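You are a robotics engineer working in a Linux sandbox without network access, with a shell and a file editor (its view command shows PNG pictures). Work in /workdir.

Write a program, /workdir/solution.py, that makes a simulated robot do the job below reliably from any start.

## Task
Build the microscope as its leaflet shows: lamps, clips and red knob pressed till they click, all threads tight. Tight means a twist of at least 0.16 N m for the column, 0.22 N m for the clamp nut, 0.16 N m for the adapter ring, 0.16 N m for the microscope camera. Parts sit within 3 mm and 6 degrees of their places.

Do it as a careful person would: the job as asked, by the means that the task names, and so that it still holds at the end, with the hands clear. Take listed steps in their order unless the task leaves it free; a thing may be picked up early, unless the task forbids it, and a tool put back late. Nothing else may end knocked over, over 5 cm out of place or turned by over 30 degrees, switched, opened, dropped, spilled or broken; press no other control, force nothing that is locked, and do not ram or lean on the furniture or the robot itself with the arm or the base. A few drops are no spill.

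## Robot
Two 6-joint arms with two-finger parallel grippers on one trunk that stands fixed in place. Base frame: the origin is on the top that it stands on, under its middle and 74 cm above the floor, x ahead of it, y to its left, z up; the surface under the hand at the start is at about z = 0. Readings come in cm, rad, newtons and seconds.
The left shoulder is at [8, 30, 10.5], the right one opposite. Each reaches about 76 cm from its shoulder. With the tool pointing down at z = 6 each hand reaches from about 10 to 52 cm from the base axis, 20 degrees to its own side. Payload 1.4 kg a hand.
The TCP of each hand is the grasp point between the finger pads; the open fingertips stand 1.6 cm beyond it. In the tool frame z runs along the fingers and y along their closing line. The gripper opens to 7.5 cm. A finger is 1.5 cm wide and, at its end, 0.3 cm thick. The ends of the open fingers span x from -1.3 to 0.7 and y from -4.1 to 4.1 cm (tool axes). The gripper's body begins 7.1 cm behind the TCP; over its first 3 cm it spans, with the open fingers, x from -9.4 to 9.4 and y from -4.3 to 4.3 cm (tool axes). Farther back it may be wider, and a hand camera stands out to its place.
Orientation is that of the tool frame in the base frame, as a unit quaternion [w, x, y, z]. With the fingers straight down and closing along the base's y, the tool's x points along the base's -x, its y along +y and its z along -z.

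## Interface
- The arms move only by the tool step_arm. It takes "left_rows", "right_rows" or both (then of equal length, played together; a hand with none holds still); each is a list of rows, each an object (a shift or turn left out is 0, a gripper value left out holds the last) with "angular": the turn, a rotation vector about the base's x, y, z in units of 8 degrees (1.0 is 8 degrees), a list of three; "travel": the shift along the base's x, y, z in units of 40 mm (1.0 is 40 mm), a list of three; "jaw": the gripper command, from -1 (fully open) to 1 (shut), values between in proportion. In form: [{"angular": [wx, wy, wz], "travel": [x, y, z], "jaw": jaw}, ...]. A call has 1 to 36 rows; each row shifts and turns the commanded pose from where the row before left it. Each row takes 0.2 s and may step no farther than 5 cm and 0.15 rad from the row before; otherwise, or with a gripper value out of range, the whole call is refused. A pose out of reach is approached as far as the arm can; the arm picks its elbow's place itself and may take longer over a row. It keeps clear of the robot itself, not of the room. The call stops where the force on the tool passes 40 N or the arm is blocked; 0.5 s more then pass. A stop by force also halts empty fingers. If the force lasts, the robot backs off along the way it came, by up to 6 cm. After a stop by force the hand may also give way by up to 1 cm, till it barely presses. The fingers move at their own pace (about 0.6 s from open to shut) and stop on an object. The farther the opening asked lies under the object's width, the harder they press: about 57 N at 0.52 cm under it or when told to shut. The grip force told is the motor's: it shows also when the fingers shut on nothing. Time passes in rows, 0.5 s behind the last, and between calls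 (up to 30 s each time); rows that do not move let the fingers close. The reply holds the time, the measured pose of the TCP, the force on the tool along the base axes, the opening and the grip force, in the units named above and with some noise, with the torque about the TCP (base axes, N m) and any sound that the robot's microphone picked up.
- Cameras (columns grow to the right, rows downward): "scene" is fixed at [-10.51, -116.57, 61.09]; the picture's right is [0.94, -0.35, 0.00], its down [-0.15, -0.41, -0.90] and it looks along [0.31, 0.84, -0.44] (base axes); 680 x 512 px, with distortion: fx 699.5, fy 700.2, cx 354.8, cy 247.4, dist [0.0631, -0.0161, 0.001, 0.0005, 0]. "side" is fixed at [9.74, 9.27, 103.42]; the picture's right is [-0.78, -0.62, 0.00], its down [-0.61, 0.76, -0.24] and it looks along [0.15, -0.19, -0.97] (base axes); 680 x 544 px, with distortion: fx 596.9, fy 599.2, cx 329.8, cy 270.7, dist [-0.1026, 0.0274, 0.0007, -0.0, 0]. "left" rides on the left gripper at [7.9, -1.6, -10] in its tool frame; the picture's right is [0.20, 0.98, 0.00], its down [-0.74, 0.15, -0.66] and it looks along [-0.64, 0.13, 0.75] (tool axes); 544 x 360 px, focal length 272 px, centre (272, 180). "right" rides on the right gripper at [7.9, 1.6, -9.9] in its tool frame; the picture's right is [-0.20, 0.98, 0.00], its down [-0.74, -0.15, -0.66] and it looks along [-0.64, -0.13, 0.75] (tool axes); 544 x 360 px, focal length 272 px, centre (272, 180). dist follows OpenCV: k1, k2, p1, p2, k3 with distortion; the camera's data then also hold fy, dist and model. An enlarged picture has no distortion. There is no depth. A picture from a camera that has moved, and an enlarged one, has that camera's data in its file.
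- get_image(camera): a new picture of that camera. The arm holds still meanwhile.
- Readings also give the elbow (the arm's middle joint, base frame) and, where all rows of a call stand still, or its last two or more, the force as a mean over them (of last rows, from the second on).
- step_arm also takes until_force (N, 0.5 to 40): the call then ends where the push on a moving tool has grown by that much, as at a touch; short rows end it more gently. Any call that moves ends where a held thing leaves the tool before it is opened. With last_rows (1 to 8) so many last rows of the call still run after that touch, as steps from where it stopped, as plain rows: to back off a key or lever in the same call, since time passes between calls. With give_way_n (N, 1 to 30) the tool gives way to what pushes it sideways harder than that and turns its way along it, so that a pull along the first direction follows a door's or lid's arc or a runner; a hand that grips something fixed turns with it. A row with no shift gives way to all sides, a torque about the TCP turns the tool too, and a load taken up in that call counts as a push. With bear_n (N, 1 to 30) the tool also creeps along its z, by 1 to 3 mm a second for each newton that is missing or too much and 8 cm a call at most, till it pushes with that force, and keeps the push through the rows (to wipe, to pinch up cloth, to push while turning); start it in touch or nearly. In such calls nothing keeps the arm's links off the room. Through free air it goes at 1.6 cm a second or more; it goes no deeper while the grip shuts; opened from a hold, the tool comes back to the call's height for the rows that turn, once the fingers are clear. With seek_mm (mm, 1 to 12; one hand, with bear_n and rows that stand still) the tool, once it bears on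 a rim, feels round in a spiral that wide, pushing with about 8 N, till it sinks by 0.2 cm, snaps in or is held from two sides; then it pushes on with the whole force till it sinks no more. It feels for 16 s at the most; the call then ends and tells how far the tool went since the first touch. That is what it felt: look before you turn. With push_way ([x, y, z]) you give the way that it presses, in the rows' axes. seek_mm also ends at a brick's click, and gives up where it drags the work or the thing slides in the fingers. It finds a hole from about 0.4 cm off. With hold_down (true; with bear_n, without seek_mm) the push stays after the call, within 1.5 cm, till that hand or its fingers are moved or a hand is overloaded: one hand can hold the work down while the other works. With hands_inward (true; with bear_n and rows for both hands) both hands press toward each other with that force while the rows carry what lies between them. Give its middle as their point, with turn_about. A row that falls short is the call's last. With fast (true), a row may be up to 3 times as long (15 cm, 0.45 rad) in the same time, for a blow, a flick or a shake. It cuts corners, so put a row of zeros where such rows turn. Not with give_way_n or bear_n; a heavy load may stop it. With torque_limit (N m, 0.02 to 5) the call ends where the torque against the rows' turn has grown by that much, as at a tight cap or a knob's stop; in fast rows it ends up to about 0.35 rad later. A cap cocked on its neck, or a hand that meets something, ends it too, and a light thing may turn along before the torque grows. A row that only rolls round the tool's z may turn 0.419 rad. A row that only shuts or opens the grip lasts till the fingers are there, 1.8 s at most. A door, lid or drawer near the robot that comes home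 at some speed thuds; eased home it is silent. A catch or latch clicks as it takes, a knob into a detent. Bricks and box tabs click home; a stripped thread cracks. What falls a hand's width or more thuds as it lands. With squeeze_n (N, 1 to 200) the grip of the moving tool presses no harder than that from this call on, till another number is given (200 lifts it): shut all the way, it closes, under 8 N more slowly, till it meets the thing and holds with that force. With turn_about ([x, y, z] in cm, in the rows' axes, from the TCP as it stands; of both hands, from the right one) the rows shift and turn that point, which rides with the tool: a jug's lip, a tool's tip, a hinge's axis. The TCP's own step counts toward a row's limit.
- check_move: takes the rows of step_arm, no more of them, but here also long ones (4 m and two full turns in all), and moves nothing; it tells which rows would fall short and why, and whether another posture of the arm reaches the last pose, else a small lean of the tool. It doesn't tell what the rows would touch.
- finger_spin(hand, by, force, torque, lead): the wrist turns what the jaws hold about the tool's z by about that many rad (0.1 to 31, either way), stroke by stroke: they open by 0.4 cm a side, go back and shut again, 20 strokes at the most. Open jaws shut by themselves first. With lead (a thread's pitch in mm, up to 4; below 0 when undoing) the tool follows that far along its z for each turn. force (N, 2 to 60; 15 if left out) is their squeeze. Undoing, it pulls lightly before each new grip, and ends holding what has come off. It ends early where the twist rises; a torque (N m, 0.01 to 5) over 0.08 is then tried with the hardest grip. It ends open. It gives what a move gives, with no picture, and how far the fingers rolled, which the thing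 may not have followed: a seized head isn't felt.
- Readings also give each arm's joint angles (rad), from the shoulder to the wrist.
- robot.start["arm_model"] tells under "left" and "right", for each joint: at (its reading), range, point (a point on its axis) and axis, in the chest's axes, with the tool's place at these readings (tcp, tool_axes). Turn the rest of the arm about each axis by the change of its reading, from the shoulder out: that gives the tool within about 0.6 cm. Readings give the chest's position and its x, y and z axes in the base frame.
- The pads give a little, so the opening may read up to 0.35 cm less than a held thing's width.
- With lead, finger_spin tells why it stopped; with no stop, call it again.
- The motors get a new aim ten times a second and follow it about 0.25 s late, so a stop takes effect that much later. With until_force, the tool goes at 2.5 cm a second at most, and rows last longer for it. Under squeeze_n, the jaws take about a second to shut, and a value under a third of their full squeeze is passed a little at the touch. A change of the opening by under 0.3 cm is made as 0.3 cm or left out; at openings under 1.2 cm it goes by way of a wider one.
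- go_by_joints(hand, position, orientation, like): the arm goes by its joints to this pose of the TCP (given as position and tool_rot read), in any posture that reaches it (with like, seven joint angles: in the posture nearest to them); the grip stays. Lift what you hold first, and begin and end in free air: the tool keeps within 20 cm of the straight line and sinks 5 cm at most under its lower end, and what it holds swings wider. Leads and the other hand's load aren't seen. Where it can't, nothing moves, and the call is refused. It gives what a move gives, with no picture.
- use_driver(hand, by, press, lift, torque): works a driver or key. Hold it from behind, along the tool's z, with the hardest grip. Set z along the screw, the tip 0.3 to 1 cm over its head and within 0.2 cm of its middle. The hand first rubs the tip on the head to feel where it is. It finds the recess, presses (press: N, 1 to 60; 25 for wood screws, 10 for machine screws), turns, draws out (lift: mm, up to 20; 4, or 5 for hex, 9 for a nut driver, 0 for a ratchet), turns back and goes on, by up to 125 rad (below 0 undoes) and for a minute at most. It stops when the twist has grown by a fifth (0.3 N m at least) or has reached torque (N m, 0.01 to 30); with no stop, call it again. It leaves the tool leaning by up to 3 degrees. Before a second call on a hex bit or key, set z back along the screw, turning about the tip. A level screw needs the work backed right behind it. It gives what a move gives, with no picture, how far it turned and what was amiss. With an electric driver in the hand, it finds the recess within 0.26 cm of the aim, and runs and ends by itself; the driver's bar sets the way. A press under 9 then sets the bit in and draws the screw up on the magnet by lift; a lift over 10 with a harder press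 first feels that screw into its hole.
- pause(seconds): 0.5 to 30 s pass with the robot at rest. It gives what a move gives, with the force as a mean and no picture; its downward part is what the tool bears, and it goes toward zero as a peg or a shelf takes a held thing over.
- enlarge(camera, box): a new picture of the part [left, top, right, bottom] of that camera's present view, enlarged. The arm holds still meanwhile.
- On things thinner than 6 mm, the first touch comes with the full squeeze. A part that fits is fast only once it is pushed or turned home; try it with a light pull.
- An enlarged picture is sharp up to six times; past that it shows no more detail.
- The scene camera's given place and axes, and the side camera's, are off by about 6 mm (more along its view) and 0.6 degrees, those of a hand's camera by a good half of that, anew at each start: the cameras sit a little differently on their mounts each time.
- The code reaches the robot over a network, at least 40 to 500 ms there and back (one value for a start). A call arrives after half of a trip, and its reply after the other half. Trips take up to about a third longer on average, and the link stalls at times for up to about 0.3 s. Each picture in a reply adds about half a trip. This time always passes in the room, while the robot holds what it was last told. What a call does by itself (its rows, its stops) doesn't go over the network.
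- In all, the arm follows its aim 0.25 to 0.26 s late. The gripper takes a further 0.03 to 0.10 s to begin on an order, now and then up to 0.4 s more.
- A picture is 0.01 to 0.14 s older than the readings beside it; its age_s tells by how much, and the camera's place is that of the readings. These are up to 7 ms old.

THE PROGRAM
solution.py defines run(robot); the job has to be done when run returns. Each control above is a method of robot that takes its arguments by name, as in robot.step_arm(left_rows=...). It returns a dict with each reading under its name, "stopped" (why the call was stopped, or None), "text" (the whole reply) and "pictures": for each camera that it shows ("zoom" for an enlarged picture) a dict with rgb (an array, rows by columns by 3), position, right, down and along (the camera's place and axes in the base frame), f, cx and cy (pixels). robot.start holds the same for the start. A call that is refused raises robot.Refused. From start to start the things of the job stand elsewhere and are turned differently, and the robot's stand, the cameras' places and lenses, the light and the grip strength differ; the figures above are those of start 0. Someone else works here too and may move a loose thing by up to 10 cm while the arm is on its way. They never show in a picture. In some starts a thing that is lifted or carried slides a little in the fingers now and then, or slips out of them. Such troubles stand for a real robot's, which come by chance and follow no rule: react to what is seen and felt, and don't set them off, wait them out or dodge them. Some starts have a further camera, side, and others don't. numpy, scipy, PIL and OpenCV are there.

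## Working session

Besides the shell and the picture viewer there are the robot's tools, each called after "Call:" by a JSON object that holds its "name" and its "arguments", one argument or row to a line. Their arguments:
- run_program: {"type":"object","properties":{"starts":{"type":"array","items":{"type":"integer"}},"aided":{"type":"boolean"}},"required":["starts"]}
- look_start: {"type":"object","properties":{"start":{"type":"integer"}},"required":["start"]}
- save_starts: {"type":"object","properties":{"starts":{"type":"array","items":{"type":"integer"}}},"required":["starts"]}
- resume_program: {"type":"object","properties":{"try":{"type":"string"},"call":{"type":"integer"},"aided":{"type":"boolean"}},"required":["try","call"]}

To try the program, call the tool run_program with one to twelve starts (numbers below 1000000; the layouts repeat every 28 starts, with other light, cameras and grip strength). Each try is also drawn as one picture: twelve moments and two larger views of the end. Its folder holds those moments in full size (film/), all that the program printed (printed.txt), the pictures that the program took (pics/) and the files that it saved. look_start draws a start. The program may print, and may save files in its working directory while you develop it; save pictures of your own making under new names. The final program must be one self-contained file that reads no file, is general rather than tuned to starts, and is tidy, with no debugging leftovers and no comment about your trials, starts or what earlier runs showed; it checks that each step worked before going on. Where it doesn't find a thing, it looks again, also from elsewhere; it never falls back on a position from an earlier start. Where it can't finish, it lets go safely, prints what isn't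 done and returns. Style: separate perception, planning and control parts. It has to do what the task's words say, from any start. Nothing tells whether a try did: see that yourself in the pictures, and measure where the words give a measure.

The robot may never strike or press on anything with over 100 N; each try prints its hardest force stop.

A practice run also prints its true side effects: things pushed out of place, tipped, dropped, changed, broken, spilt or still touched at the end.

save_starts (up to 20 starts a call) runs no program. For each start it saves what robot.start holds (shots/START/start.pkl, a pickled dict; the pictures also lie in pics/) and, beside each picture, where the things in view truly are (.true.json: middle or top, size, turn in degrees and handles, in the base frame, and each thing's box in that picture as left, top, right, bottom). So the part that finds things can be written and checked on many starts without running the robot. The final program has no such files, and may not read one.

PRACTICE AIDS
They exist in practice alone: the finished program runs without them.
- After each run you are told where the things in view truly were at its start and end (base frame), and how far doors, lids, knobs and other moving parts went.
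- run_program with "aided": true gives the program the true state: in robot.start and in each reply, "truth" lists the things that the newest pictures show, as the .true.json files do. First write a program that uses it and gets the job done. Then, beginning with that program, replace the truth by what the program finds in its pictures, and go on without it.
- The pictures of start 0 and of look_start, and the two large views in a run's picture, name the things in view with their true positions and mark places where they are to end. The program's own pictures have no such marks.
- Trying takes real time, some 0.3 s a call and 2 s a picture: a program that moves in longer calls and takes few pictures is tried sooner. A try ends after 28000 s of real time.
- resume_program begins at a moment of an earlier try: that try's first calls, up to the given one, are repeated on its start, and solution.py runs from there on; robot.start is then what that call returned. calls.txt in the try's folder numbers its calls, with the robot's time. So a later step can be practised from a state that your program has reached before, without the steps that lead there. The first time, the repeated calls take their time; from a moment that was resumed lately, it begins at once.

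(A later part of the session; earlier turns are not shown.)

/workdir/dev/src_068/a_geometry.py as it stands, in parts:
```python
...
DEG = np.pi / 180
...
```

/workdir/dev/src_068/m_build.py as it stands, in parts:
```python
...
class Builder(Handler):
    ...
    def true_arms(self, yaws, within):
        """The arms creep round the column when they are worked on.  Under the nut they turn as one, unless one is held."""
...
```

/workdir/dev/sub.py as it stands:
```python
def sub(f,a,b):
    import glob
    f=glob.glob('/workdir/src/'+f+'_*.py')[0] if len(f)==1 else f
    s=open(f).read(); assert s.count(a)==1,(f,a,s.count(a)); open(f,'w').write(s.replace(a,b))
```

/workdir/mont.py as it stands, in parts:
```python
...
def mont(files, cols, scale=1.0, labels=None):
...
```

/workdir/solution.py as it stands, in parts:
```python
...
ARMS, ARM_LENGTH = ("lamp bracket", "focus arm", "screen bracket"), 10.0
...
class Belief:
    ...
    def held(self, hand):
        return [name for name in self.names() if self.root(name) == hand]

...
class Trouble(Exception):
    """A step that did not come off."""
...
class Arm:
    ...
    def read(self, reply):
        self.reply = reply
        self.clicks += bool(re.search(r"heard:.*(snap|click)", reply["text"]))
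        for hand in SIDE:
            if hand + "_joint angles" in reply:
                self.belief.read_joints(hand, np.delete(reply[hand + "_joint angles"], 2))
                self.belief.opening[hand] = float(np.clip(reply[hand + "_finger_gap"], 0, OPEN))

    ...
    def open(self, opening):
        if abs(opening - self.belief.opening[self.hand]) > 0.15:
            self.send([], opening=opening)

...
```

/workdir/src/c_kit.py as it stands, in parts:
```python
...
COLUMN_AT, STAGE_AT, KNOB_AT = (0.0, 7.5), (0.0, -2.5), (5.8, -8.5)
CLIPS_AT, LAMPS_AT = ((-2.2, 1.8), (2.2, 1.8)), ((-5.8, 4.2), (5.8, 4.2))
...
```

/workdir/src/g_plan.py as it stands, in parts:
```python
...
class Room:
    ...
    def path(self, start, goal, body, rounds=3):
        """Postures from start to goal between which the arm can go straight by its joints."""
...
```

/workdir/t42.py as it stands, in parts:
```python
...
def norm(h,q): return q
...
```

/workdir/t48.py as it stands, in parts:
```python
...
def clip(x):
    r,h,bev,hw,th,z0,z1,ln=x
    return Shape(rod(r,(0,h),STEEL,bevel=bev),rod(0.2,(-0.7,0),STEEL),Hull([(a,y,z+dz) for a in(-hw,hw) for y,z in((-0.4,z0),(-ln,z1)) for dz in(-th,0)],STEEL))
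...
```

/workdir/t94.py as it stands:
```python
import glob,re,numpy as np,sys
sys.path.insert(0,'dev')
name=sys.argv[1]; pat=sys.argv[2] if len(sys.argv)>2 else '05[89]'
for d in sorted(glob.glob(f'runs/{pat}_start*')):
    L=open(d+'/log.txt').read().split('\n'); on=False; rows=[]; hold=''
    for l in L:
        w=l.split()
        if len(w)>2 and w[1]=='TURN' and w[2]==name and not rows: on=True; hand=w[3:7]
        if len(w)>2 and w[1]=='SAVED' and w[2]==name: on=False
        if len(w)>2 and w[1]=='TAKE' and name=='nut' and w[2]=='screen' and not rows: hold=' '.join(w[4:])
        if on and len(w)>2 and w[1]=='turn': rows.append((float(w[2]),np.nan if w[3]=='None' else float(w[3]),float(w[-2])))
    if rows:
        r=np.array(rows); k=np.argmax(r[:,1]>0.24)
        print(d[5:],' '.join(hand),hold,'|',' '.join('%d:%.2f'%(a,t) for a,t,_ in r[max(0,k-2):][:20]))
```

View /workdir/runs/068_start159/film.png

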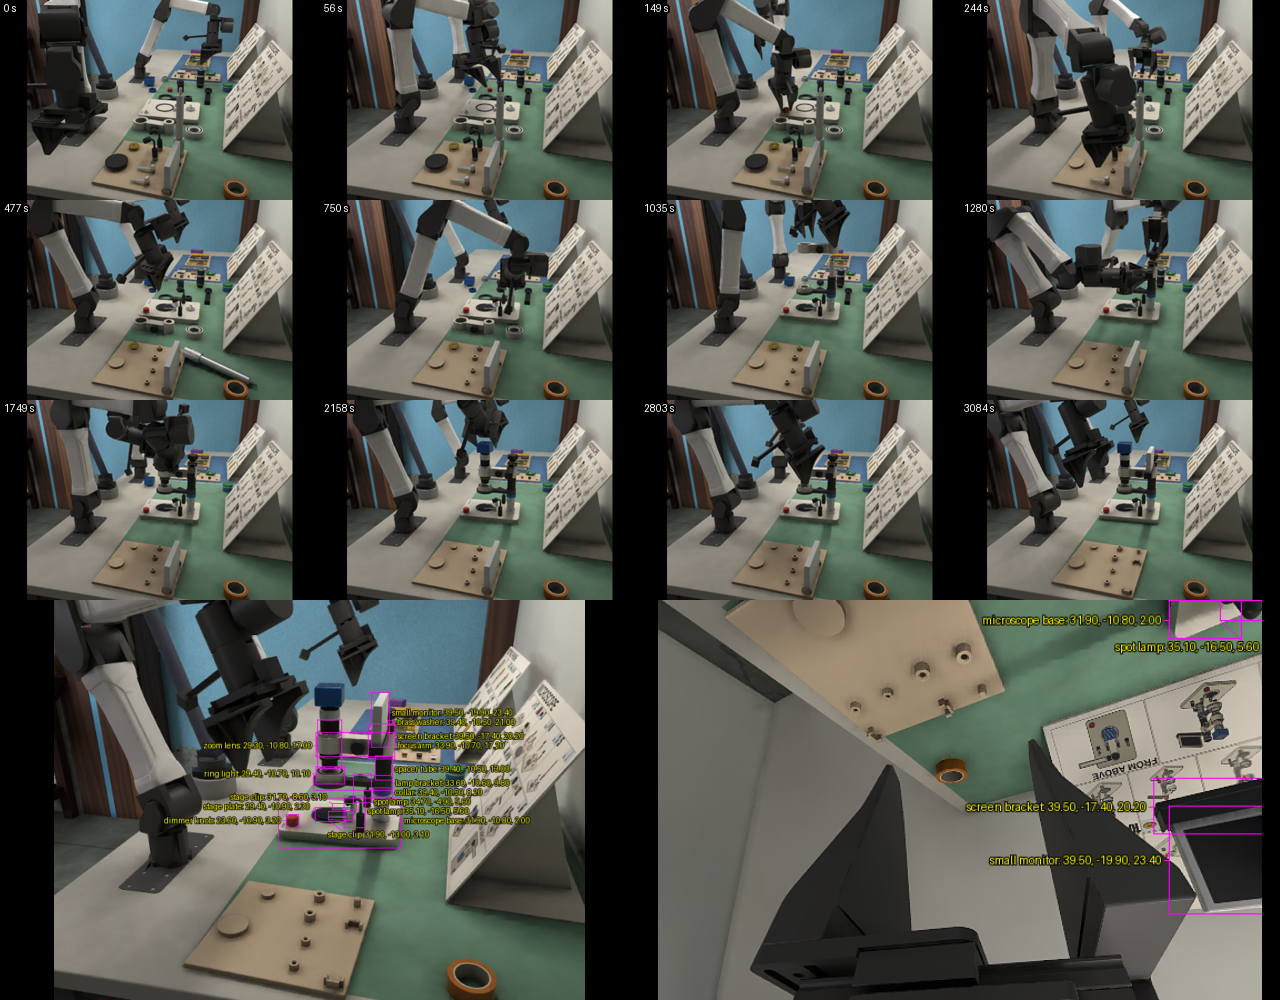

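```bash
cd /workdir && cat > t107.py <<'E'
import sys; sys.path.insert(0,'src')
from h_grasp import *
from scipy.optimize import least_squares
# order: base, plate, collar, lamp bracket, ring light, spacer, focus arm, screen bracket, washer, lens, monitor, clip, lamp, clip, lamp, knob
R={
152:"35.6 -6.1 2.0 -93|33.1 -6.1 2.3 40|43.1 -6.5 8.2 0|37.3 -6.1 9.8 -94|33.1 -5.8 10.2 0|43.1 -6.5 13.0 0|37.7 -6.2 17.2 -93|42.7 -13.3 20.1 -93|43.1 -6.5 21.0 0|33.1 -5.9 17.0 0|42.6 -15.8 23.4 -93|35.7 -3.9 3.1 -93|38.9 -0.5 5.6 -93|35.5 -8.3 3.1 -93|38.4 -12.1 5.6 -92|26.8 -11.6 3.2 0",
153:"29.3 -7.9 2.0 -86|26.8 -8.1 2.3 0|36.8 -7.4 8.2 0|31.0 -7.7 9.8 -87|26.8 -8.0 10.1 0|36.8 -7.4 13.0 0|31.4 -7.8 17.2 -87|37.2 -14.3 20.1 -87|36.9 -7.5 21.0 0|26.8 -8.1 17.0 0|37.3 -16.9 23.4 -87|29.2 -5.8 3.1 -85|32.0 -1.9 5.6 -86|29.5 -10.1 3.1 -86|32.8 -13.5 5.6 -86|21.3 -14.3 3.2 0",
154:"35.4 -6.3 2.0 -86|32.9 -6.5 2.3 0|42.9 -5.8 8.2 0|37.1 -6.2 9.8 -87|33.0 -6.4 10.2 0|42.9 -5.9 13.0 0|37.5 -6.2 17.2 -87|43.3 -12.7 20.1 -87|42.9 -5.9 21.0 0|33.0 -6.4 17.0 0|43.4 -15.2 23.4 -87|35.3 -4.1 3.1 -86|38.1 -0.3 5.6 -86|35.5 -8.5 3.1 -87|38.8 -11.9 5.6 -87|27.3 -12.6 3.2 0",
155:"28.3 -11.9 2.0 -85|25.8 -12.1 2.3 0|35.8 -11.2 8.2 0|30.0 -11.7 9.8 -85|25.9 -12.0 10.2 0|35.8 -11.2 13.0 0|30.4 -11.6 17.2 -86|36.4 -18.1 20.1 -85|35.8 -11.3 21.0 0|25.9 -11.9 17.0 0|36.6 -20.6 23.4 -85|28.1 -9.6 3.1 -87|30.8 -5.8 5.6 -85|28.5 -14.0 3.1 -86|31.9 -17.4 5.6 -85|20.4 -18.4 3.2 0",
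156:"36.2 -8.1 2.0 -87|33.7 -8.2 2.3 0|43.7 -7.6 8.2 0|37.9 -7.8 9.8 -88|33.7 -8.0 10.1 0|43.7 -7.6 13.0 0|38.2 -7.9 17.2 -88|43.9 -14.5 20.1 -88|43.7 -7.7 21.0 0|33.7 -8.0 17.0 0|43.9 -17.1 23.4 -88|36.0 -5.9 3.1 -86|38.9 -2.1 5.6 -87|36.3 -10.3 3.1 -86|39.5 -13.7 5.6 -87|28.0 -14.3 3.2 0",
157:"30.4 -7.2 2.0 -86|28.0 -7.3 2.3 0|37.9 -6.7 8.2 0|32.1 -7.0 9.8 -87|28.0 -7.3 10.2 0|37.9 -6.7 13.0 0|32.5 -7.0 17.2 -87|38.3 -13.5 20.1 -87|38.0 -6.7 21.0 0|28.0 -7.3 17.0 0|38.4 -16.1 23.4 -87|30.3 -5.0 3.1 -85|33.1 -1.2 5.6 -87|30.6 -9.4 3.1 -86|33.8 -12.8 5.6 -86|22.3 -13.5 3.2 0",
158:"33.9 -7.3 2.0 -87|31.5 -7.4 2.3 0|41.4 -7.0 8.2 0|35.7 -7.2 9.8 -88|31.5 -7.4 10.2 0|41.4 -7.0 13.0 0|36.0 -7.2 17.2 -88|41.6 -13.9 20.1 -88|41.5 -7.1 21.0 0|31.4 -7.4 17.0 0|41.7 -16.4 23.4 -88|33.8 -5.1 3.1 -88|36.7 -1.4 5.6 -88|34.0 -9.5 3.1 -87|37.2 -13.0 5.6 -87|25.7 -13.5 3.2 0",
159:"31.9 -10.8 2.0 -88|29.4 -10.9 2.3 0|39.4 -10.5 8.2 0|33.6 -10.6 9.8 -89|29.4 -10.7 10.1 0|39.4 -10.5 13.0 0|33.9 -10.7 17.2 -89|39.5 -17.4 20.2 -89|39.4 -10.5 21.0 0|29.3 -10.8 17.0 0|39.5 -19.9 23.4 -89|31.7 -8.6 3.1 -88|34.7 -4.9 5.6 -88|31.9 -13.0 3.1 -88|35.1 -16.5 5.6 -88|23.6 -16.9 3.2 0",
160:"29.7 -8.0 2.0 -90|27.2 -7.9 2.3 0|37.1 -8.0 8.2 0|31.4 -7.9 9.8 -91|27.2 -7.9 10.2 0|37.2 -8.1 13.0 0|31.7 -7.9 17.2 -91|37.0 -14.9 20.1 -92|37.2 -8.1 21.0 0|27.2 -7.8 17.0 0|36.9 -17.4 23.4 -92|29.7 -5.8 3.1 -90|32.8 -2.2 5.6 -91|29.6 -10.2 3.1 -90|32.7 -13.8 5.6 -92|21.1 -13.7 3.2 0",
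161:"29.7 -6.0 2.0 -89|27.2 -6.1 2.3 0|37.2 -5.9 8.2 0|31.4 -6.0 9.8 -90|27.2 -5.9 10.1 0|37.2 -6.0 13.0 0|31.7 -6.0 17.2 -90|37.2 -12.8 20.1 -90|37.2 -5.9 21.0 0|27.2 -6.0 17.0 0|37.1 -15.4 23.4 -90|29.6 -3.8 3.1 -89|32.7 -0.2 5.6 -90|29.7 -8.2 3.1 -89|32.8 -11.8 5.6 -90|21.2 -11.9 3.2 0",
162:"29.4 -6.8 2.0 -85|26.9 -7.1 2.3 0|36.9 -6.1 8.2 0|31.1 -6.6 9.8 -86|26.9 -6.8 10.1 0|36.9 -6.1 13.0 0|31.5 -6.6 17.2 -85|37.5 -13.0 20.1 -85|36.9 -6.2 21.0 0|26.9 -7.1 17.0 0|37.8 -15.5 23.4 -85|29.2 -4.7 3.1 -84|31.9 -0.8 5.6 -85|29.6 -9.1 3.1 -84|33.0 -12.3 5.6 -86|21.5 -13.4 3.2 0",
163:"31.1 -6.2 2.0 -87|28.6 -6.3 2.3 0|38.6 -5.7 8.2 0|32.8 -6.0 9.8 -87|28.6 -6.3 10.2 0|38.6 -5.7 13.0 0|33.1 -6.0 17.2 -87|38.9 -12.6 20.1 -87|38.7 -5.8 21.0 0|28.6 -6.3 17.0 0|39.0 -15.1 23.4 -87|31.0 -4.0 3.1 -87|33.8 -0.2 5.6 -87|31.2 -8.4 3.1 -85|34.5 -11.8 5.6 -87|23.0 -12.4 3.2 0"}
N="base plate collar lampbr ring spacer focus screenbr washer lens monitor clipA lampA clipB lampB knob".split()
T={s:np.array([[float(x) for x in e.split()] for e in r.split('|')]) for s,r in R.items()}
C=np.array(COLUMN_AT); print(C,STAGE_AT,KNOB_AT,CLIPS_AT,LAMPS_AT)
def loc(t,p): c,s=np.cos(p[2]),np.sin(p[2]); return (t[:,:2]-p[:2])@np.array([[c,-s],[s,c]])
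P={s:np.r_[t[0,:2],t[0,3]*DEG] for s,t in T.items()}
fixed=[0,1,2,5,11,12,13,14,15]
for _ in range(3):
    M=np.mean([loc(T[s],P[s]) for s in T],0)
    for s in T: P[s]=least_squares(lambda p:(loc(T[s],p)-M)[fixed].ravel(),P[s]).x
W=M.copy(); W[4]=W[9]=C+(0,-10); W[10]=C+(9.47,0); W[3,0]=W[6,0]=0; W[7,1]=C[1]; W[2]=W[5]=W[8]=C; W[1]=STAGE_AT; W[15]=KNOB_AT
print({n:w.round(2).tolist() for n,w in zip(N,W)})
for s,t in T.items():
    d=np.linalg.norm(loc(t,P[s])-W,axis=1)*10; y=np.abs(t[[3,6,7,10,11,12,13,14],3]-P[s][2]/DEG)
    o=np.argsort(-d)[:3]; print(s,[f'{N[i]} {d[i]:.1f}' for i in o],'yaw max %.1f'%y.max())
E
python t107.py; python - <<'E'
import cv2,glob,numpy as np,sys
sys.path.insert(0,'/workdir/dev')
from mont import mont
ims=[];labs=[]
for s in range(152,164):
    f=sorted(glob.glob(f'/workdir/runs/068_start{s}/film/*.png'))[-1]; im=cv2.imread(f); ims.append(im); labs.append(str(s))
print([i.shape for i in ims])
ims=[cv2.resize(i,(680,512)) for i in ims]
cv2.imwrite('/workdir/v/end_a.png',mont(ims[:6],3,1,labs[:6])); cv2.imwrite('/workdir/v/end_b.png',mont(ims[6:],3,1,labs[6:]))
E
```

```text
[0.  7.5] (0.0, -2.5) (5.8, -8.5) ((-2.2, 1.8), (2.2, 1.8)) ((-5.8, 4.2), (5.8, 4.2))
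{'base': [-0.0, -0.0], 'plate': [0.0, -2.5], 'collar': [0.0, 7.5], 'lampbr': [0.0, 1.71], 'ring': [0.0, -2.5], 'spacer': [0.0, 7.5], 'focus': [0.0, 2.06], 'screenbr': [6.88, 7.5], 'washer': [0.0, 7.5], 'lens': [0.0, -2.5], 'monitor': [9.47, 7.5], 'clipA': [-2.2, -0.01], 'lampA': [-5.8, 3.06], 'clipB': [2.2, -0.02], 'lampB': [5.81, 3.04], 'knob': [5.8, -8.5]}
152 ['ring 2.4', 'monitor 1.6', 'lens 1.4'] yaw max 1.5
153 ['monitor 2.0', 'washer 1.4', 'screenbr 1.2'] yaw max 1.1
154 ['monitor 1.2', 'ring 1.1', 'lens 1.1'] yaw max 0.5
155 ['lens 2.0', 'washer 1.3', 'ring 1.2'] yaw max 2.2
156 ['monitor 3.0', 'ring 2.1', 'lens 2.1'] yaw max 1.3
157 ['monitor 1.2', 'washer 0.9', 'screenbr 0.9'] yaw max 1.4
158 ['washer 1.5', 'monitor 1.4', 'screenbr 1.2'] yaw max 0.5
159 ['monitor 2.3', 'ring 2.0', 'lampbr 1.3'] yaw max 1.2
160 ['monitor 2.2', 'lens 1.5', 'screenbr 1.1'] yaw max 1.5
161 ['monitor 1.8', 'ring 1.5', 'spacer 0.6'] yaw max 0.6
162 ['ring 2.9', 'washer 0.9', 'lampbr 0.8'] yaw max 1.5
163 ['monitor 1.7', 'washer 1.3', 'screenbr 1.0'] yaw max 1.6
[(400, 640, 3), (400, 640, 3), (400, 640, 3), (400, 640, 3), (400, 640, 3), (400, 640, 3), (400, 640, 3), (400, 640, 3), (400, 640, 3), (400, 640, 3), (400, 640, 3), (400, 640, 3)]
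```

View /workdir/v/end_a.png

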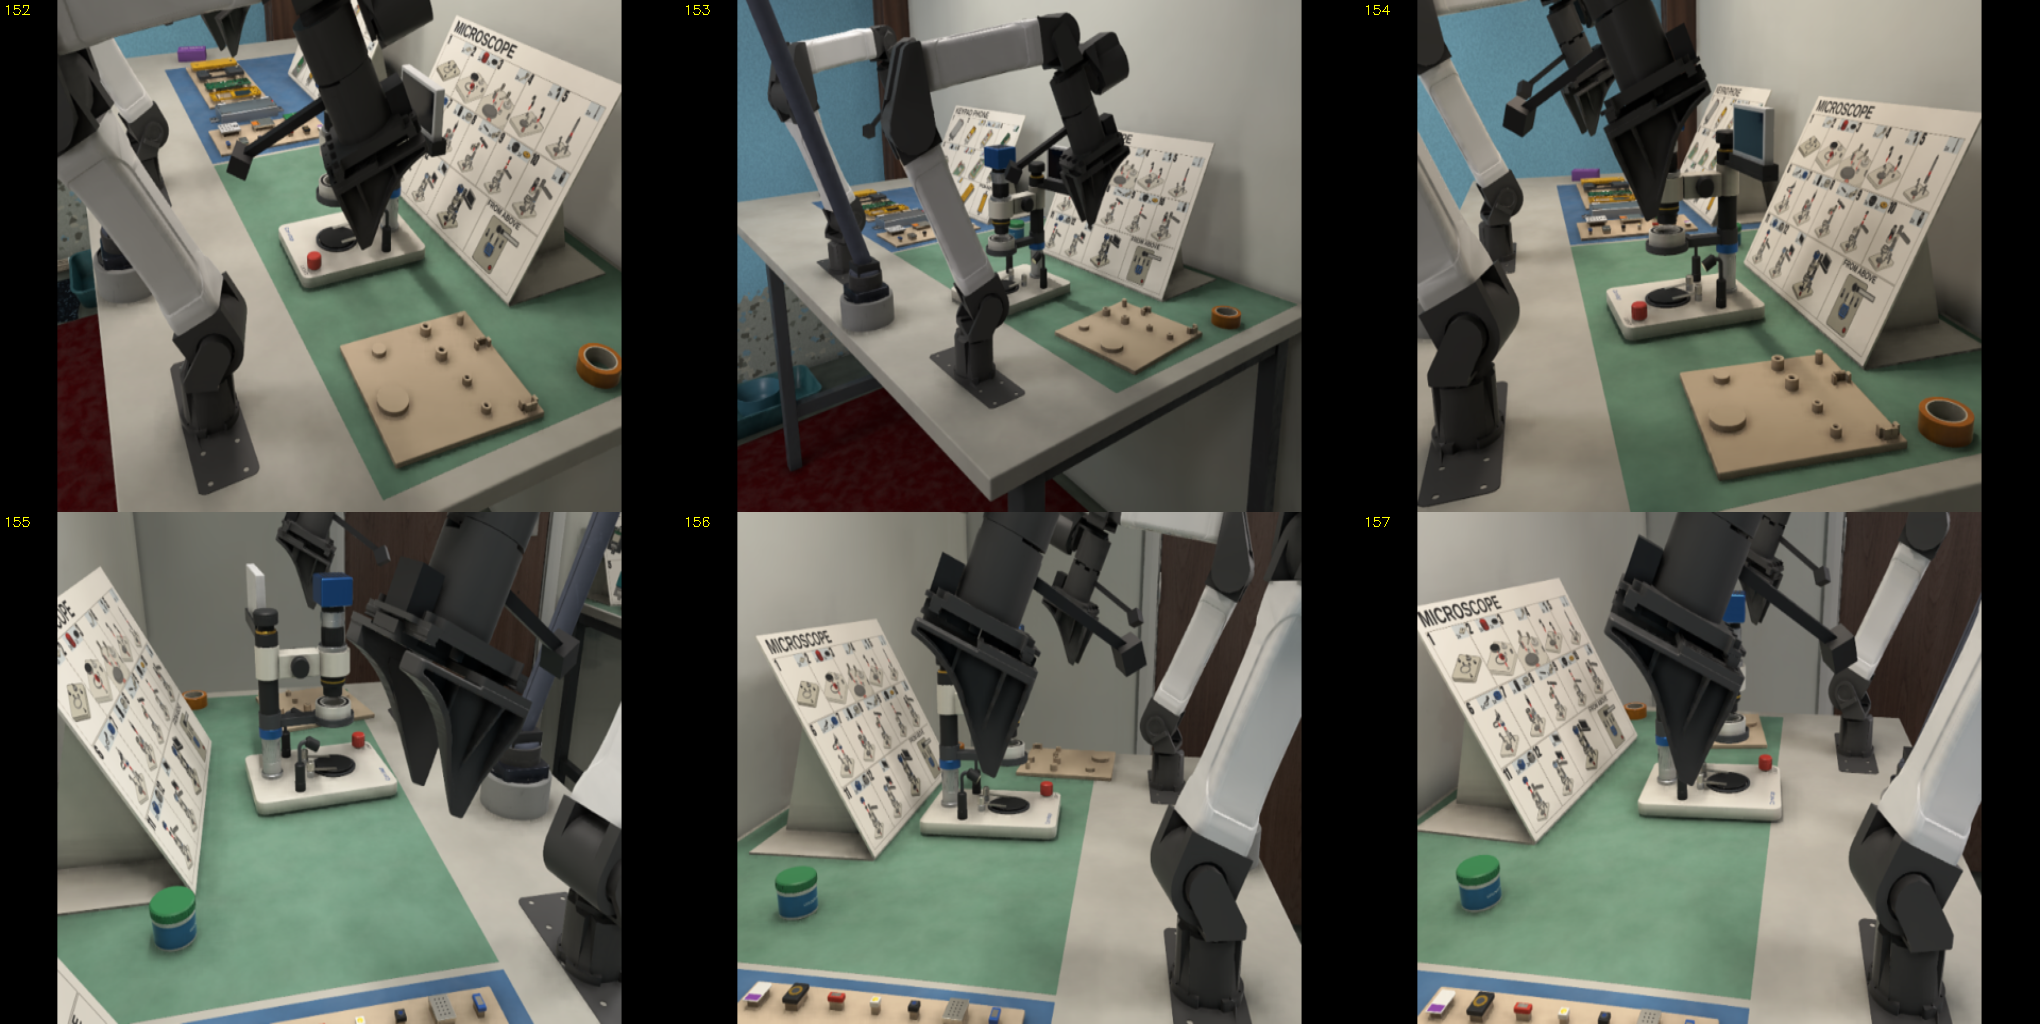

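View /workdir/v/end_b.png

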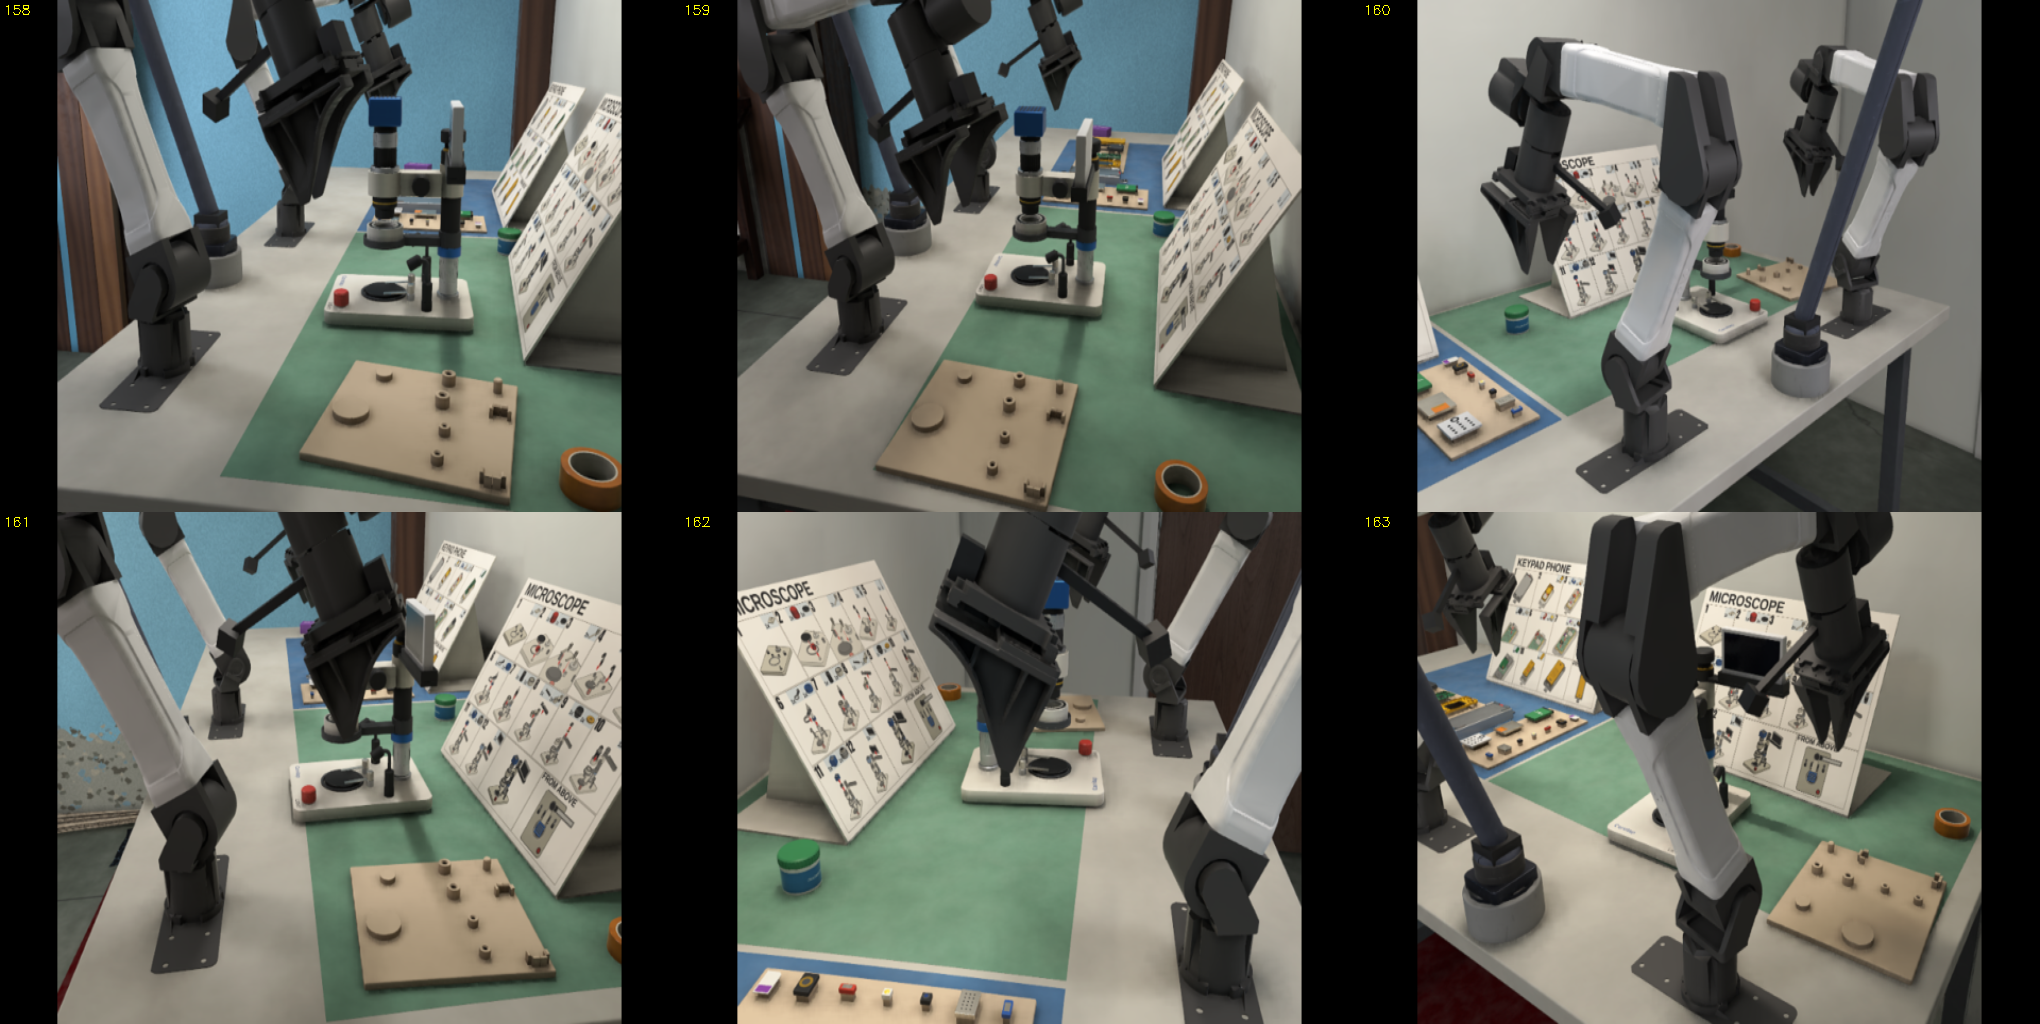

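```bash
cd /workdir && for f in runs/066_start1*/log.txt; do echo "== $(dirname $f | cut -d_ -f2)"; grep -E "ARMS|SWING|TURN nut|SAVED (camera|monitor)|TAKE screen" $f | awk '/ARMS/{s=1} s' | sed -E 's/^[0-9]+ //; s/ARMS (\[[^]]*\]).*/\1/; s/TURN nut.*/NUT/; s/SAVED (\w+).*/<\1>/; s/TAKE screen.*/anchor/; s/SWING (\w)\w* \w+/S\1/; s/  +/ /g' | tr '\n' ' '; echo; done; python t94.py nut '066*' 2>/dev/null | head -14
```

```text
== start136
[ 0.15 -0.81 -2.85] [-0.1 -1.14 -2.62] anchor [1.47 0.81] Sf 0.00 [ 1.11 -0.14] Sl 0.00 [-0.34 -0.11 -0.24] [-0.33 -0.17 -0.32] NUT [-1.85 -1.84 -1.62] Sf -0.10 [-0.24 0.09 0.04] [-0.36 -0.15 0.59] NUT [-1.45 -1.27 -1.15] Sf 0.03 [-0.55 -0.15 0.79] [-0.54 -0.26 0.73] NUT [-1.07 -0.64 -0.94] [-1.09 -0.7 -0.81] <camera> [-1.2 -0.82 -0.76] [-1.14 -0.84 -0.72] NUT [-1.07 -0.71 -0.8 ] <monitor> [-1.13 -0.86 -1.12] [-1.16 -0.85 -0.96] 
== start137

== start138
[0.2 0.89 3.29] [0.26 0.89 3.58] anchor [-1.59 -2.62] Sf 0.00 [ 0.19 -0.33] [ 0.23 -0.23 -0.53] [ 0.24 -0.29 -0.31] NUT [-0.49 -0.98 -1.05] [-0.46 -0.97 -0.88] <camera> [-0.5 -0.95 -0.46] [-0.47 -1. -0.32] NUT [-0.43 -1.08 -0.94] <monitor> [-0.56 -1.15 -0.79] [-0.49 -1.14 -0.73] 
== start139
[ 0.49 -0.16 1.67] [ 0.51 -0.13 2. ] anchor [-1.47 -2.15] Sf 0.00 [-0.13 -0.44] [-0.09 -0.57 -0.3 ] [-0.03 -0.49 0.06] NUT [-1.47 -1.98 -1.1 ] Sf -0.44 [-0.33 -0.57 -1.21] [-0.37 -0.7 -1.17] NUT [-1.14 -1.39 -0.93] Sf -0.23 [-0.05 0.08 0.3 ] NUT [-0.8 -1.11 -1.39] [-0.75 -1.06 -1.47] Sf 0.05 [-0.17 0.03 -0.34] [-0.07 0.01 -0.44] NUT [-0.62 -0.69 -1.02] [-0.54 -0.63 -0.62] <camera> [-0.54 -0.71 -0.67] NUT [-0.69 -0.8 -0.39] <monitor> [-0.73 -0.83 -0.3 ] [-0.67 -0.85 -0.31] 
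== start140
[-0.42 -0.32 -1.43] [-0.43 -0.34 -0.67] NUT [-1.18 -0.96 -2.18] [-1.12 -0.87 -1.88] Sf 0.51 [ 0.18 0.65 -0.17] [ 0.15 0.66 -0.08] NUT [-0.84 -0.45 -1.4 ] [-0.76 -0.32 -1.1 ] <camera> [-0.61 -0.13 -0.39] NUT [-0.67 -0.28 -1.04] <monitor> [-0.63 -0.29 -0.56] [-0.59 -0.22 -0.43] 
== start141
[-2.78 -1.29 -1.79] [-2.89 -1.41 -1.67] anchor [-2.37 -0.69] [-2.4 -0.73] Sl 0.00 [-1.06 -0.22 -0.2 ] NUT [-1.43 -0.89 -0.94] [-1.45 -0.84 -0.65] Sf 0.21 [-0.41 0.5 0.14] [-0.46 0.4 0.2 ] NUT [-1.1 -0.35 -0.47] [-1.14 -0.32 -0.13] <camera> [-1.11 -0.47 0.11] NUT [-1.06 -0.52 0.21] <monitor> [-1.02 -0.5 0.22] [-1.14 -0.48 0.35] 
== start142
[-0.55 -1.64 -1.92] [-0.64 -1.75 -1.8 ] Sf -0.53 [ 0.63 -0.23 -0.87] [ 0.54 -0.38 -0.49] NUT [-0.68 -1.77 -1.84] Sf -0.51 [ 0.34 -0.46 -0.95] NUT [-0.12 -1.07 -1.5 ] anchor [0.5 0.49] [0.51 0.45] [ 0.8 0.33 -0.63] [ 0.76 0.22 -0.24] NUT [ 0.16 -0.49 -1.26] [ 0.11 -0.54 -0.86] <camera> [-0.14 -0.83 -0.58] NUT [ 0.07 -0.77 -0.72] <monitor> [ 0.07 -0.87 -0.64] 
== start143
[-1.89 -2.1 -0.1 ] [-1.83 -2.15 0.18] anchor [-1.89 -2.39] Sf 0.00 [-2.03 -2.53 -0.92] [-1.9 -2.42 -0.54] anchor [-1.58 -1.95] Sf 0.00 [-0.01 0.36] [-0.24 0.09 -0.32] [-0.1 0.08 0.01] NUT [-0.7 -0.52 -1.02] [-0.63 -0.55 -0.86] <camera> [-0.84 -0.53 -0.59] NUT [-0.88 -0.68 -0.56] <monitor> [-0.84 -0.65 -0.51] 
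== start144
[ 1.59 -0.77 -1.81] [ 1.63 -0.86 -1. ] anchor [2.53 0.42] [2.64 0.46] Sl 0.00 [-0.48 -0.14 -0.36] [-0.41 -0.15 -0.06] NUT [-0.79 -0.56 -0.83] [-0.69 -0.53 -0.58] <camera> 
== start145
[-1.27 -2.34 1.58] [-1.42 -2.51 1.62] anchor [-2.64 -4.43] Sf 0.00 [ 0.4 -0.76] [ 0.45 -0.57 -0.04] [ 0.4 -0.65 -0.22] NUT [-1.6 -2.85 -3.03] [-1.67 -2.93 -2.89] Sf -0.63 [ 0.16 -0.67 -0.78] [ 0. -0.76 -0.6 ] NUT [-1.16 -2.25 -2.16] [-1.19 -2.24 -1.95] Sf -0.52 [ 0.42 -0.03 -0.02] NUT [-0.66 -1.49 -1.45] [-0.69 -1.5 -1.24] Sf -0.41 [ 0.42 -0.11 -0.71] [ 0.42 -0.07 -0.39] NUT [-0.3 -0.91 -1.24] [-0.34 -0.97 -1.05] <camera> [-0.35 -0.95 -0.73] [-0.39 -0.93 -0.7 ] NUT [-0.43 -0.98 -0.62] <monitor> [-0.36 -0.96 -0.05] 
== start146
[-1.4 -3.52 -1.92] [-1.43 -3.54 -1.54] anchor [-0.3 -1.94] Sf 0.00 [ 0.98 -0.1 ] Sl 0.00 [-0.15 -0.65 -0.7 ] [-0.22 -0.71 -0.46] NUT [-1.51 -2. -1.64] [-1.45 -2.01 -1.4 ] Sf -0.31 [ 0.06 -0.19 0.02] [ 0.07 -0.19 0.46] NUT [-1.03 -1.34 -0.58] [-0.93 -1.29 -0.34] <camera> [-1.14 -1.6 -0.79] Sf -0.40 [-0.7 -0.66 -0.36] NUT [-0.85 -1.1 -0.5 ] <monitor> [-0.88 -1.11 -0.67] [-0.81 -1.08 -0.43] 
== start147

066_start136 left 56.00 114.00 0.50 right -49.00 0.00 -1.10 (13.5, 0.88) | 28:0.18 28:0.08 28:0.31 25:0.26 28:0.44 25:0.66 -100:0.08 -100:0.00 28:0.08 28:0.08 28:0.09 28:0.08 28:0.13 28:0.14 28:0.12 28:0.40 25:0.69
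066_start138 left 63.00 84.00 0.50 right 21.00 180.00 -1.10 (13.5, 0.88) | 28:0.09 28:0.15 28:0.32 25:0.22 28:0.49 25:0.50 -66:0.03 -66:0.07 -66:0.09 28:0.10 28:0.07 28:-0.05 28:0.17 28:0.13 28:0.20 28:0.16 28:0.25 25:0.27 28:0.40 25:0.38
066_start139 left 56.00 102.00 0.50 right -42.00 0.00 -1.10 (13.5, 0.88) | 34:0.14 34:0.16 34:0.42 25:0.52 -100:0.01 -100:0.04 34:0.03 34:0.11 34:0.06 34:0.07 34:0.09 34:0.12 34:0.26 25:0.21 34:0.59 25:0.59
066_start140 left 63.00 90.00 0.50 right 21.00 180.00 -1.10 (13.5, 0.88) | 30:-0.00 30:0.07 30:0.26 25:0.05 30:0.42 25:0.62 -66:0.10 -66:0.10 -66:0.10 30:0.09 30:0.08 30:0.09 30:0.10 30:0.18 30:0.16 30:0.21 30:0.31 25:0.62
066_start141 left 56.00 96.00 0.50 right 21.00 180.00 -1.10 (13.5, 0.88) | 32:0.13 32:0.13 32:0.27 25:0.14 32:0.35 25:0.32 32:0.28 25:0.70 -66:0.04 -66:0.09 -66:0.12 32:0.08 32:0.10 32:0.15 32:0.24 25:0.16 32:0.19 32:0.24 25:0.30 32:0.49
066_start142 left 56.00 96.00 0.50 right 28.00 180.00 -1.10 (13.5, 0.88) | 32:0.16 32:0.16 32:0.41 25:0.44 -66:0.21 -66:0.08 -66:0.04 32:0.05 32:0.14 32:0.15 32:0.12 32:0.15 32:0.20 32:0.24 25:0.22 32:0.22 32:0.17 32:0.23 32:0.24 32:0.10
066_start143 left 56.00 108.00 0.50 right 21.00 180.00 -1.10 (13.5, 0.88) | 27:0.12 27:0.11 27:0.27 25:0.15 27:0.62 25:0.79 -100:0.09 -100:0.13 27:0.08 27:0.08 27:0.15 27:0.15 27:0.12 27:0.13 27:0.14 27:0.14 27:0.25 25:0.24 27:0.47 25:0.96
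066_start144 left 63.00 90.00 0.50 right 21.00 180.00 -1.10 (13.5, 0.88) | 30:0.10 30:0.23 30:0.57 25:0.70 -66:0.12 -66:0.12 -66:0.03 30:0.05 30:0.15 30:0.10 30:0.15 30:0.30 25:0.21 30:0.40 25:0.31 30:0.39 25:1.05
066_start145 left 56.00 108.00 0.50 right -37.07 0.00 -1.10 (13.5, 0.88) | 27:0.12 27:0.13 27:0.53 25:0.51 -100:0.01 -100:0.04 27:0.06 27:0.09 27:0.06 27:0.06 27:0.06 27:0.13 27:0.14 27:0.30 25:0.24 27:0.23 27:0.31 25:0.51
066_start146 left 56.00 90.00 0.50 right 21.00 180.00 -1.10 (13.5, 0.88) | 30:0.17 30:0.15 30:0.26 25:0.69 -66:0.13 -66:0.06 -66:0.04 30:0.08 30:0.05 30:0.11 30:0.13 30:0.12 30:0.13 30:0.44 25:0.53
```

```bash
cd /workdir && python - <<'E'
import sys; sys.path.insert(0,'dev')
from sub import sub
sub('m','''    def true_arms(self, yaws, within):
        """The arms creep round the column when they are worked on.  Under the nut they turn as one, unless one is held."""
        for attempt in range(5):
            yaws = self.measure_arms() if attempt else yaws
            low, high = min(yaws.values()), max(yaws.values())
''','''    def true_arms(self, yaws, within, lead=0.0):
        """The arms creep round the column when they are worked on: turn them back, and farther by some lead.

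        Under the nut they turn as one, unless one is held."""
        for attempt in range(5):
            yaws = self.measure_arms() if attempt else yaws
            low, high = min(yaws.values()) - lead, max(yaws.values()) - lead
''')
sub('m','''        """Whenever the arms turn back they ease the nut, and tightening the nut drags them along a little."""
        yaws = self.measure_arms()
        for attempt in range(4):
            self.true_arms(yaws, within)
            self.screw("nut")
            yaws = self.measure_arms()
            if max(np.abs([*yaws.values()])) < within + (0.15 + 0.1 * attempt) * DEG:
                return
''','''        """Whenever the arms turn back they ease the nut, and tightening the nut drags them part of the way along again."""
        def lag():
            return -np.mean([*yaws.values()])

        def are_true(limit):
            return max(map(abs, yaws.values())) < limit and lag() < 0.6 * limit

        yaws = self.measure_arms()
        for attempt in range(6):
            if not are_true(within):
                self.true_arms(yaws, within, np.clip(0.9 * lag(), 0, 1.5 * DEG))
            self.screw("nut")
            yaws = self.measure_arms()
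            if are_true(within + (0.15 + 0.1 * attempt) * DEG):
                return
''')
sub('m','''(1.4 if "monitor" in self.homed else 1.1)''','''(1.3 if "monitor" in self.homed else 1.1)''')
E
cat > t108.py <<'E'
# the truing loop on a numeric stand-in for the arms, old rule against new
import sys; sys.path[:0]=['src']
import m_build; from m_build import *
rng=np.random.default_rng(0)
m_build.anchorings=lambda *a:[1]
class M(Builder):
    def __init__(s):
        s.y=rng.normal((-0.7,-1.2,-0.5),(1.2,1.2,2.0)); s.f=rng.uniform(0.4,0.8); s.eased=rng.uniform(0.5,1.5); s.n=0; s.held=False; s.belief=s.planner=None
    def measure_arms(s): return dict(zip(ARMS,(s.y+rng.normal(0,(.15,.15,.35)))*DEG))
    def swing(s,name,yaw=0.0):
        i=ARMS.index(name); d=yaw/DEG+rng.normal(-0.05,.25)-s.y[i]; s.n+=1
        if s.held: s.y[i]+=d; s.y[0]+=(i==1)*.7*d
        else: s.y+=d*rng.normal((.9,1,.9),.08); s.eased=max(0,s.eased+d)
    def steady(s,a): d=-s.y[2]; s.y+=d*np.array([.6,.7,1]); s.held=True; s.n+=1; s.eased+=rng.uniform(0,1.5)
    def let_be(s): s.held=False
    def screw(s,n): s.y-=(s.f*s.eased+.08)*rng.normal((.85,1,1),.1); s.eased=0; s.n+=1
    def old(s,within):
        yaws=s.measure_arms()
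        for a in range(4):
            s.true_arms(yaws,within); s.screw('nut'); yaws=s.measure_arms()
            if max(np.abs([*yaws.values()]))<within+(0.15+0.1*a)*DEG: return
        raise Trouble('x')
for f,w in (('old',1.4),('secure',1.3)):
    out=[]
    for k in range(2000):
        m=M(); bad=0
        for ww in (1.1,w):
            for _ in range(8):
                try: getattr(m,f)(ww*DEG); break
                except Trouble: bad+=1
            if ww==1.1: m.y+=rng.normal(0,(.1,.15,.3))
        out.append((np.abs(m.y).max(),m.y.mean(),m.n,bad))
    o=np.array(out); print(f,'worst yaw 50/90/99%',np.percentile(o[:,0],(50,90,99)).round(2),'mean %.2f'%o[:,1].mean(),'handlings %.1f'%o[:,2].mean(),'max',o[:,2].max(),'setbacks %.3f'%o[:,3].mean(),o[:,3].max())
E
python t108.py & python dev/smoke.py 4 2>&1 | tail -1; wait; python dev/build.py && python dev/unused.py && diff dev/solution_068.py solution.py
```

```text
old worst yaw 50/90/99% [1.03 1.34 1.62] mean -0.68 handlings 6.9 max 25.0 setbacks 0.035 2.0
secure worst yaw 50/90/99% [0.75 1.13 1.43] mean -0.37 handlings 7.2 max 25.0 setbacks 0.001 1.0
4 OK 19 calls 846 cpu 192 rss 126 ["TROUBLE the arms don't stay true", "TROUBLE the arms don't stay true", 'D:monitoh']
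3590 lines
unused local prepare {'taking'}
undefined set()
3343c3343
<             self.secure((1.4 if "monitor" in self.homed else 1.1) * DEG)
---
>             self.secure((1.3 if "monitor" in self.homed else 1.1) * DEG)
3459,3460c3459,3462
<     def true_arms(self, yaws, within):
<         """The arms creep round the column when they are worked on.  Under the nut they turn as one, unless one is held."""
---
>     def true_arms(self, yaws, within, lead=0.0):
>         """The arms creep round the column when they are worked on: turn them back, and farther by some lead.
> 
>         Under the nut they turn as one, unless one is held."""
3463c3465
<             low, high = min(yaws.values()), max(yaws.values())
---
>             low, high = min(yaws.values()) - lead, max(yaws.values()) - lead
3478c3480,3486
<         """Whenever the arms turn back they ease the nut, and tightening the nut drags them along a little."""
---
>         """Whenever the arms turn back they ease the nut, and tightening the nut drags them part of the way along again."""
>         def lag():
>             return -np.mean([*yaws.values()])
> 
>         def are_true(limit):
>             return max(map(abs, yaws.values())) < limit and lag() < 0.6 * limit
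> 
3480,3481c3488,3490
<         for attempt in range(4):
<             self.true_arms(yaws, within)
---
>         for attempt in range(6):
>             if not are_true(within):
>                 self.true_arms(yaws, within, np.clip(0.9 * lag(), 0, 1.5 * DEG))
3484c3493
<             if max(np.abs([*yaws.values()])) < within + (0.15 + 0.1 * attempt) * DEG:
---
>             if are_true(within + (0.15 + 0.1 * attempt) * DEG):
```

```bash
cd /workdir && cp solution.py dev/solution_069.py && diff dev/solution_068.py solution.py; python -c "import ast;ast.parse(open('solution.py').read());print('ok')"; wc -l solution.py
```

```text
3343c3343
<             self.secure((1.4 if "monitor" in self.homed else 1.1) * DEG)
---
>             self.secure((1.3 if "monitor" in self.homed else 1.1) * DEG)
3459,3460c3459,3462
<     def true_arms(self, yaws, within):
<         """The arms creep round the column when they are worked on.  Under the nut they turn as one, unless one is held."""
---
>     def true_arms(self, yaws, within, lead=0.0):
>         """The arms creep round the column when they are worked on: turn them back, and farther by some lead.
> 
>         Under the nut they turn as one, unless one is held."""
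3463c3465
<             low, high = min(yaws.values()), max(yaws.values())
---
>             low, high = min(yaws.values()) - lead, max(yaws.values()) - lead
3478c3480,3486
<         """Whenever the arms turn back they ease the nut, and tightening the nut drags them along a little."""
---
>         """Whenever the arms turn back they ease the nut, and tightening the nut drags them part of the way along again."""
>         def lag():
>             return -np.mean([*yaws.values()])
> 
>         def are_true(limit):
>             return max(map(abs, yaws.values())) < limit and lag() < 0.6 * limit
> 
3480,3481c3488,3490
<         for attempt in range(4):
<             self.true_arms(yaws, within)
---
>         for attempt in range(6):
>             if not are_true(within):
>                 self.true_arms(yaws, within, np.clip(0.9 * lag(), 0, 1.5 * DEG))
3484c3493
<             if max(np.abs([*yaws.values()])) < within + (0.15 + 0.1 * attempt) * DEG:
---
>             if are_true(within + (0.15 + 0.1 * attempt) * DEG):
ok
3589 solution.py
```

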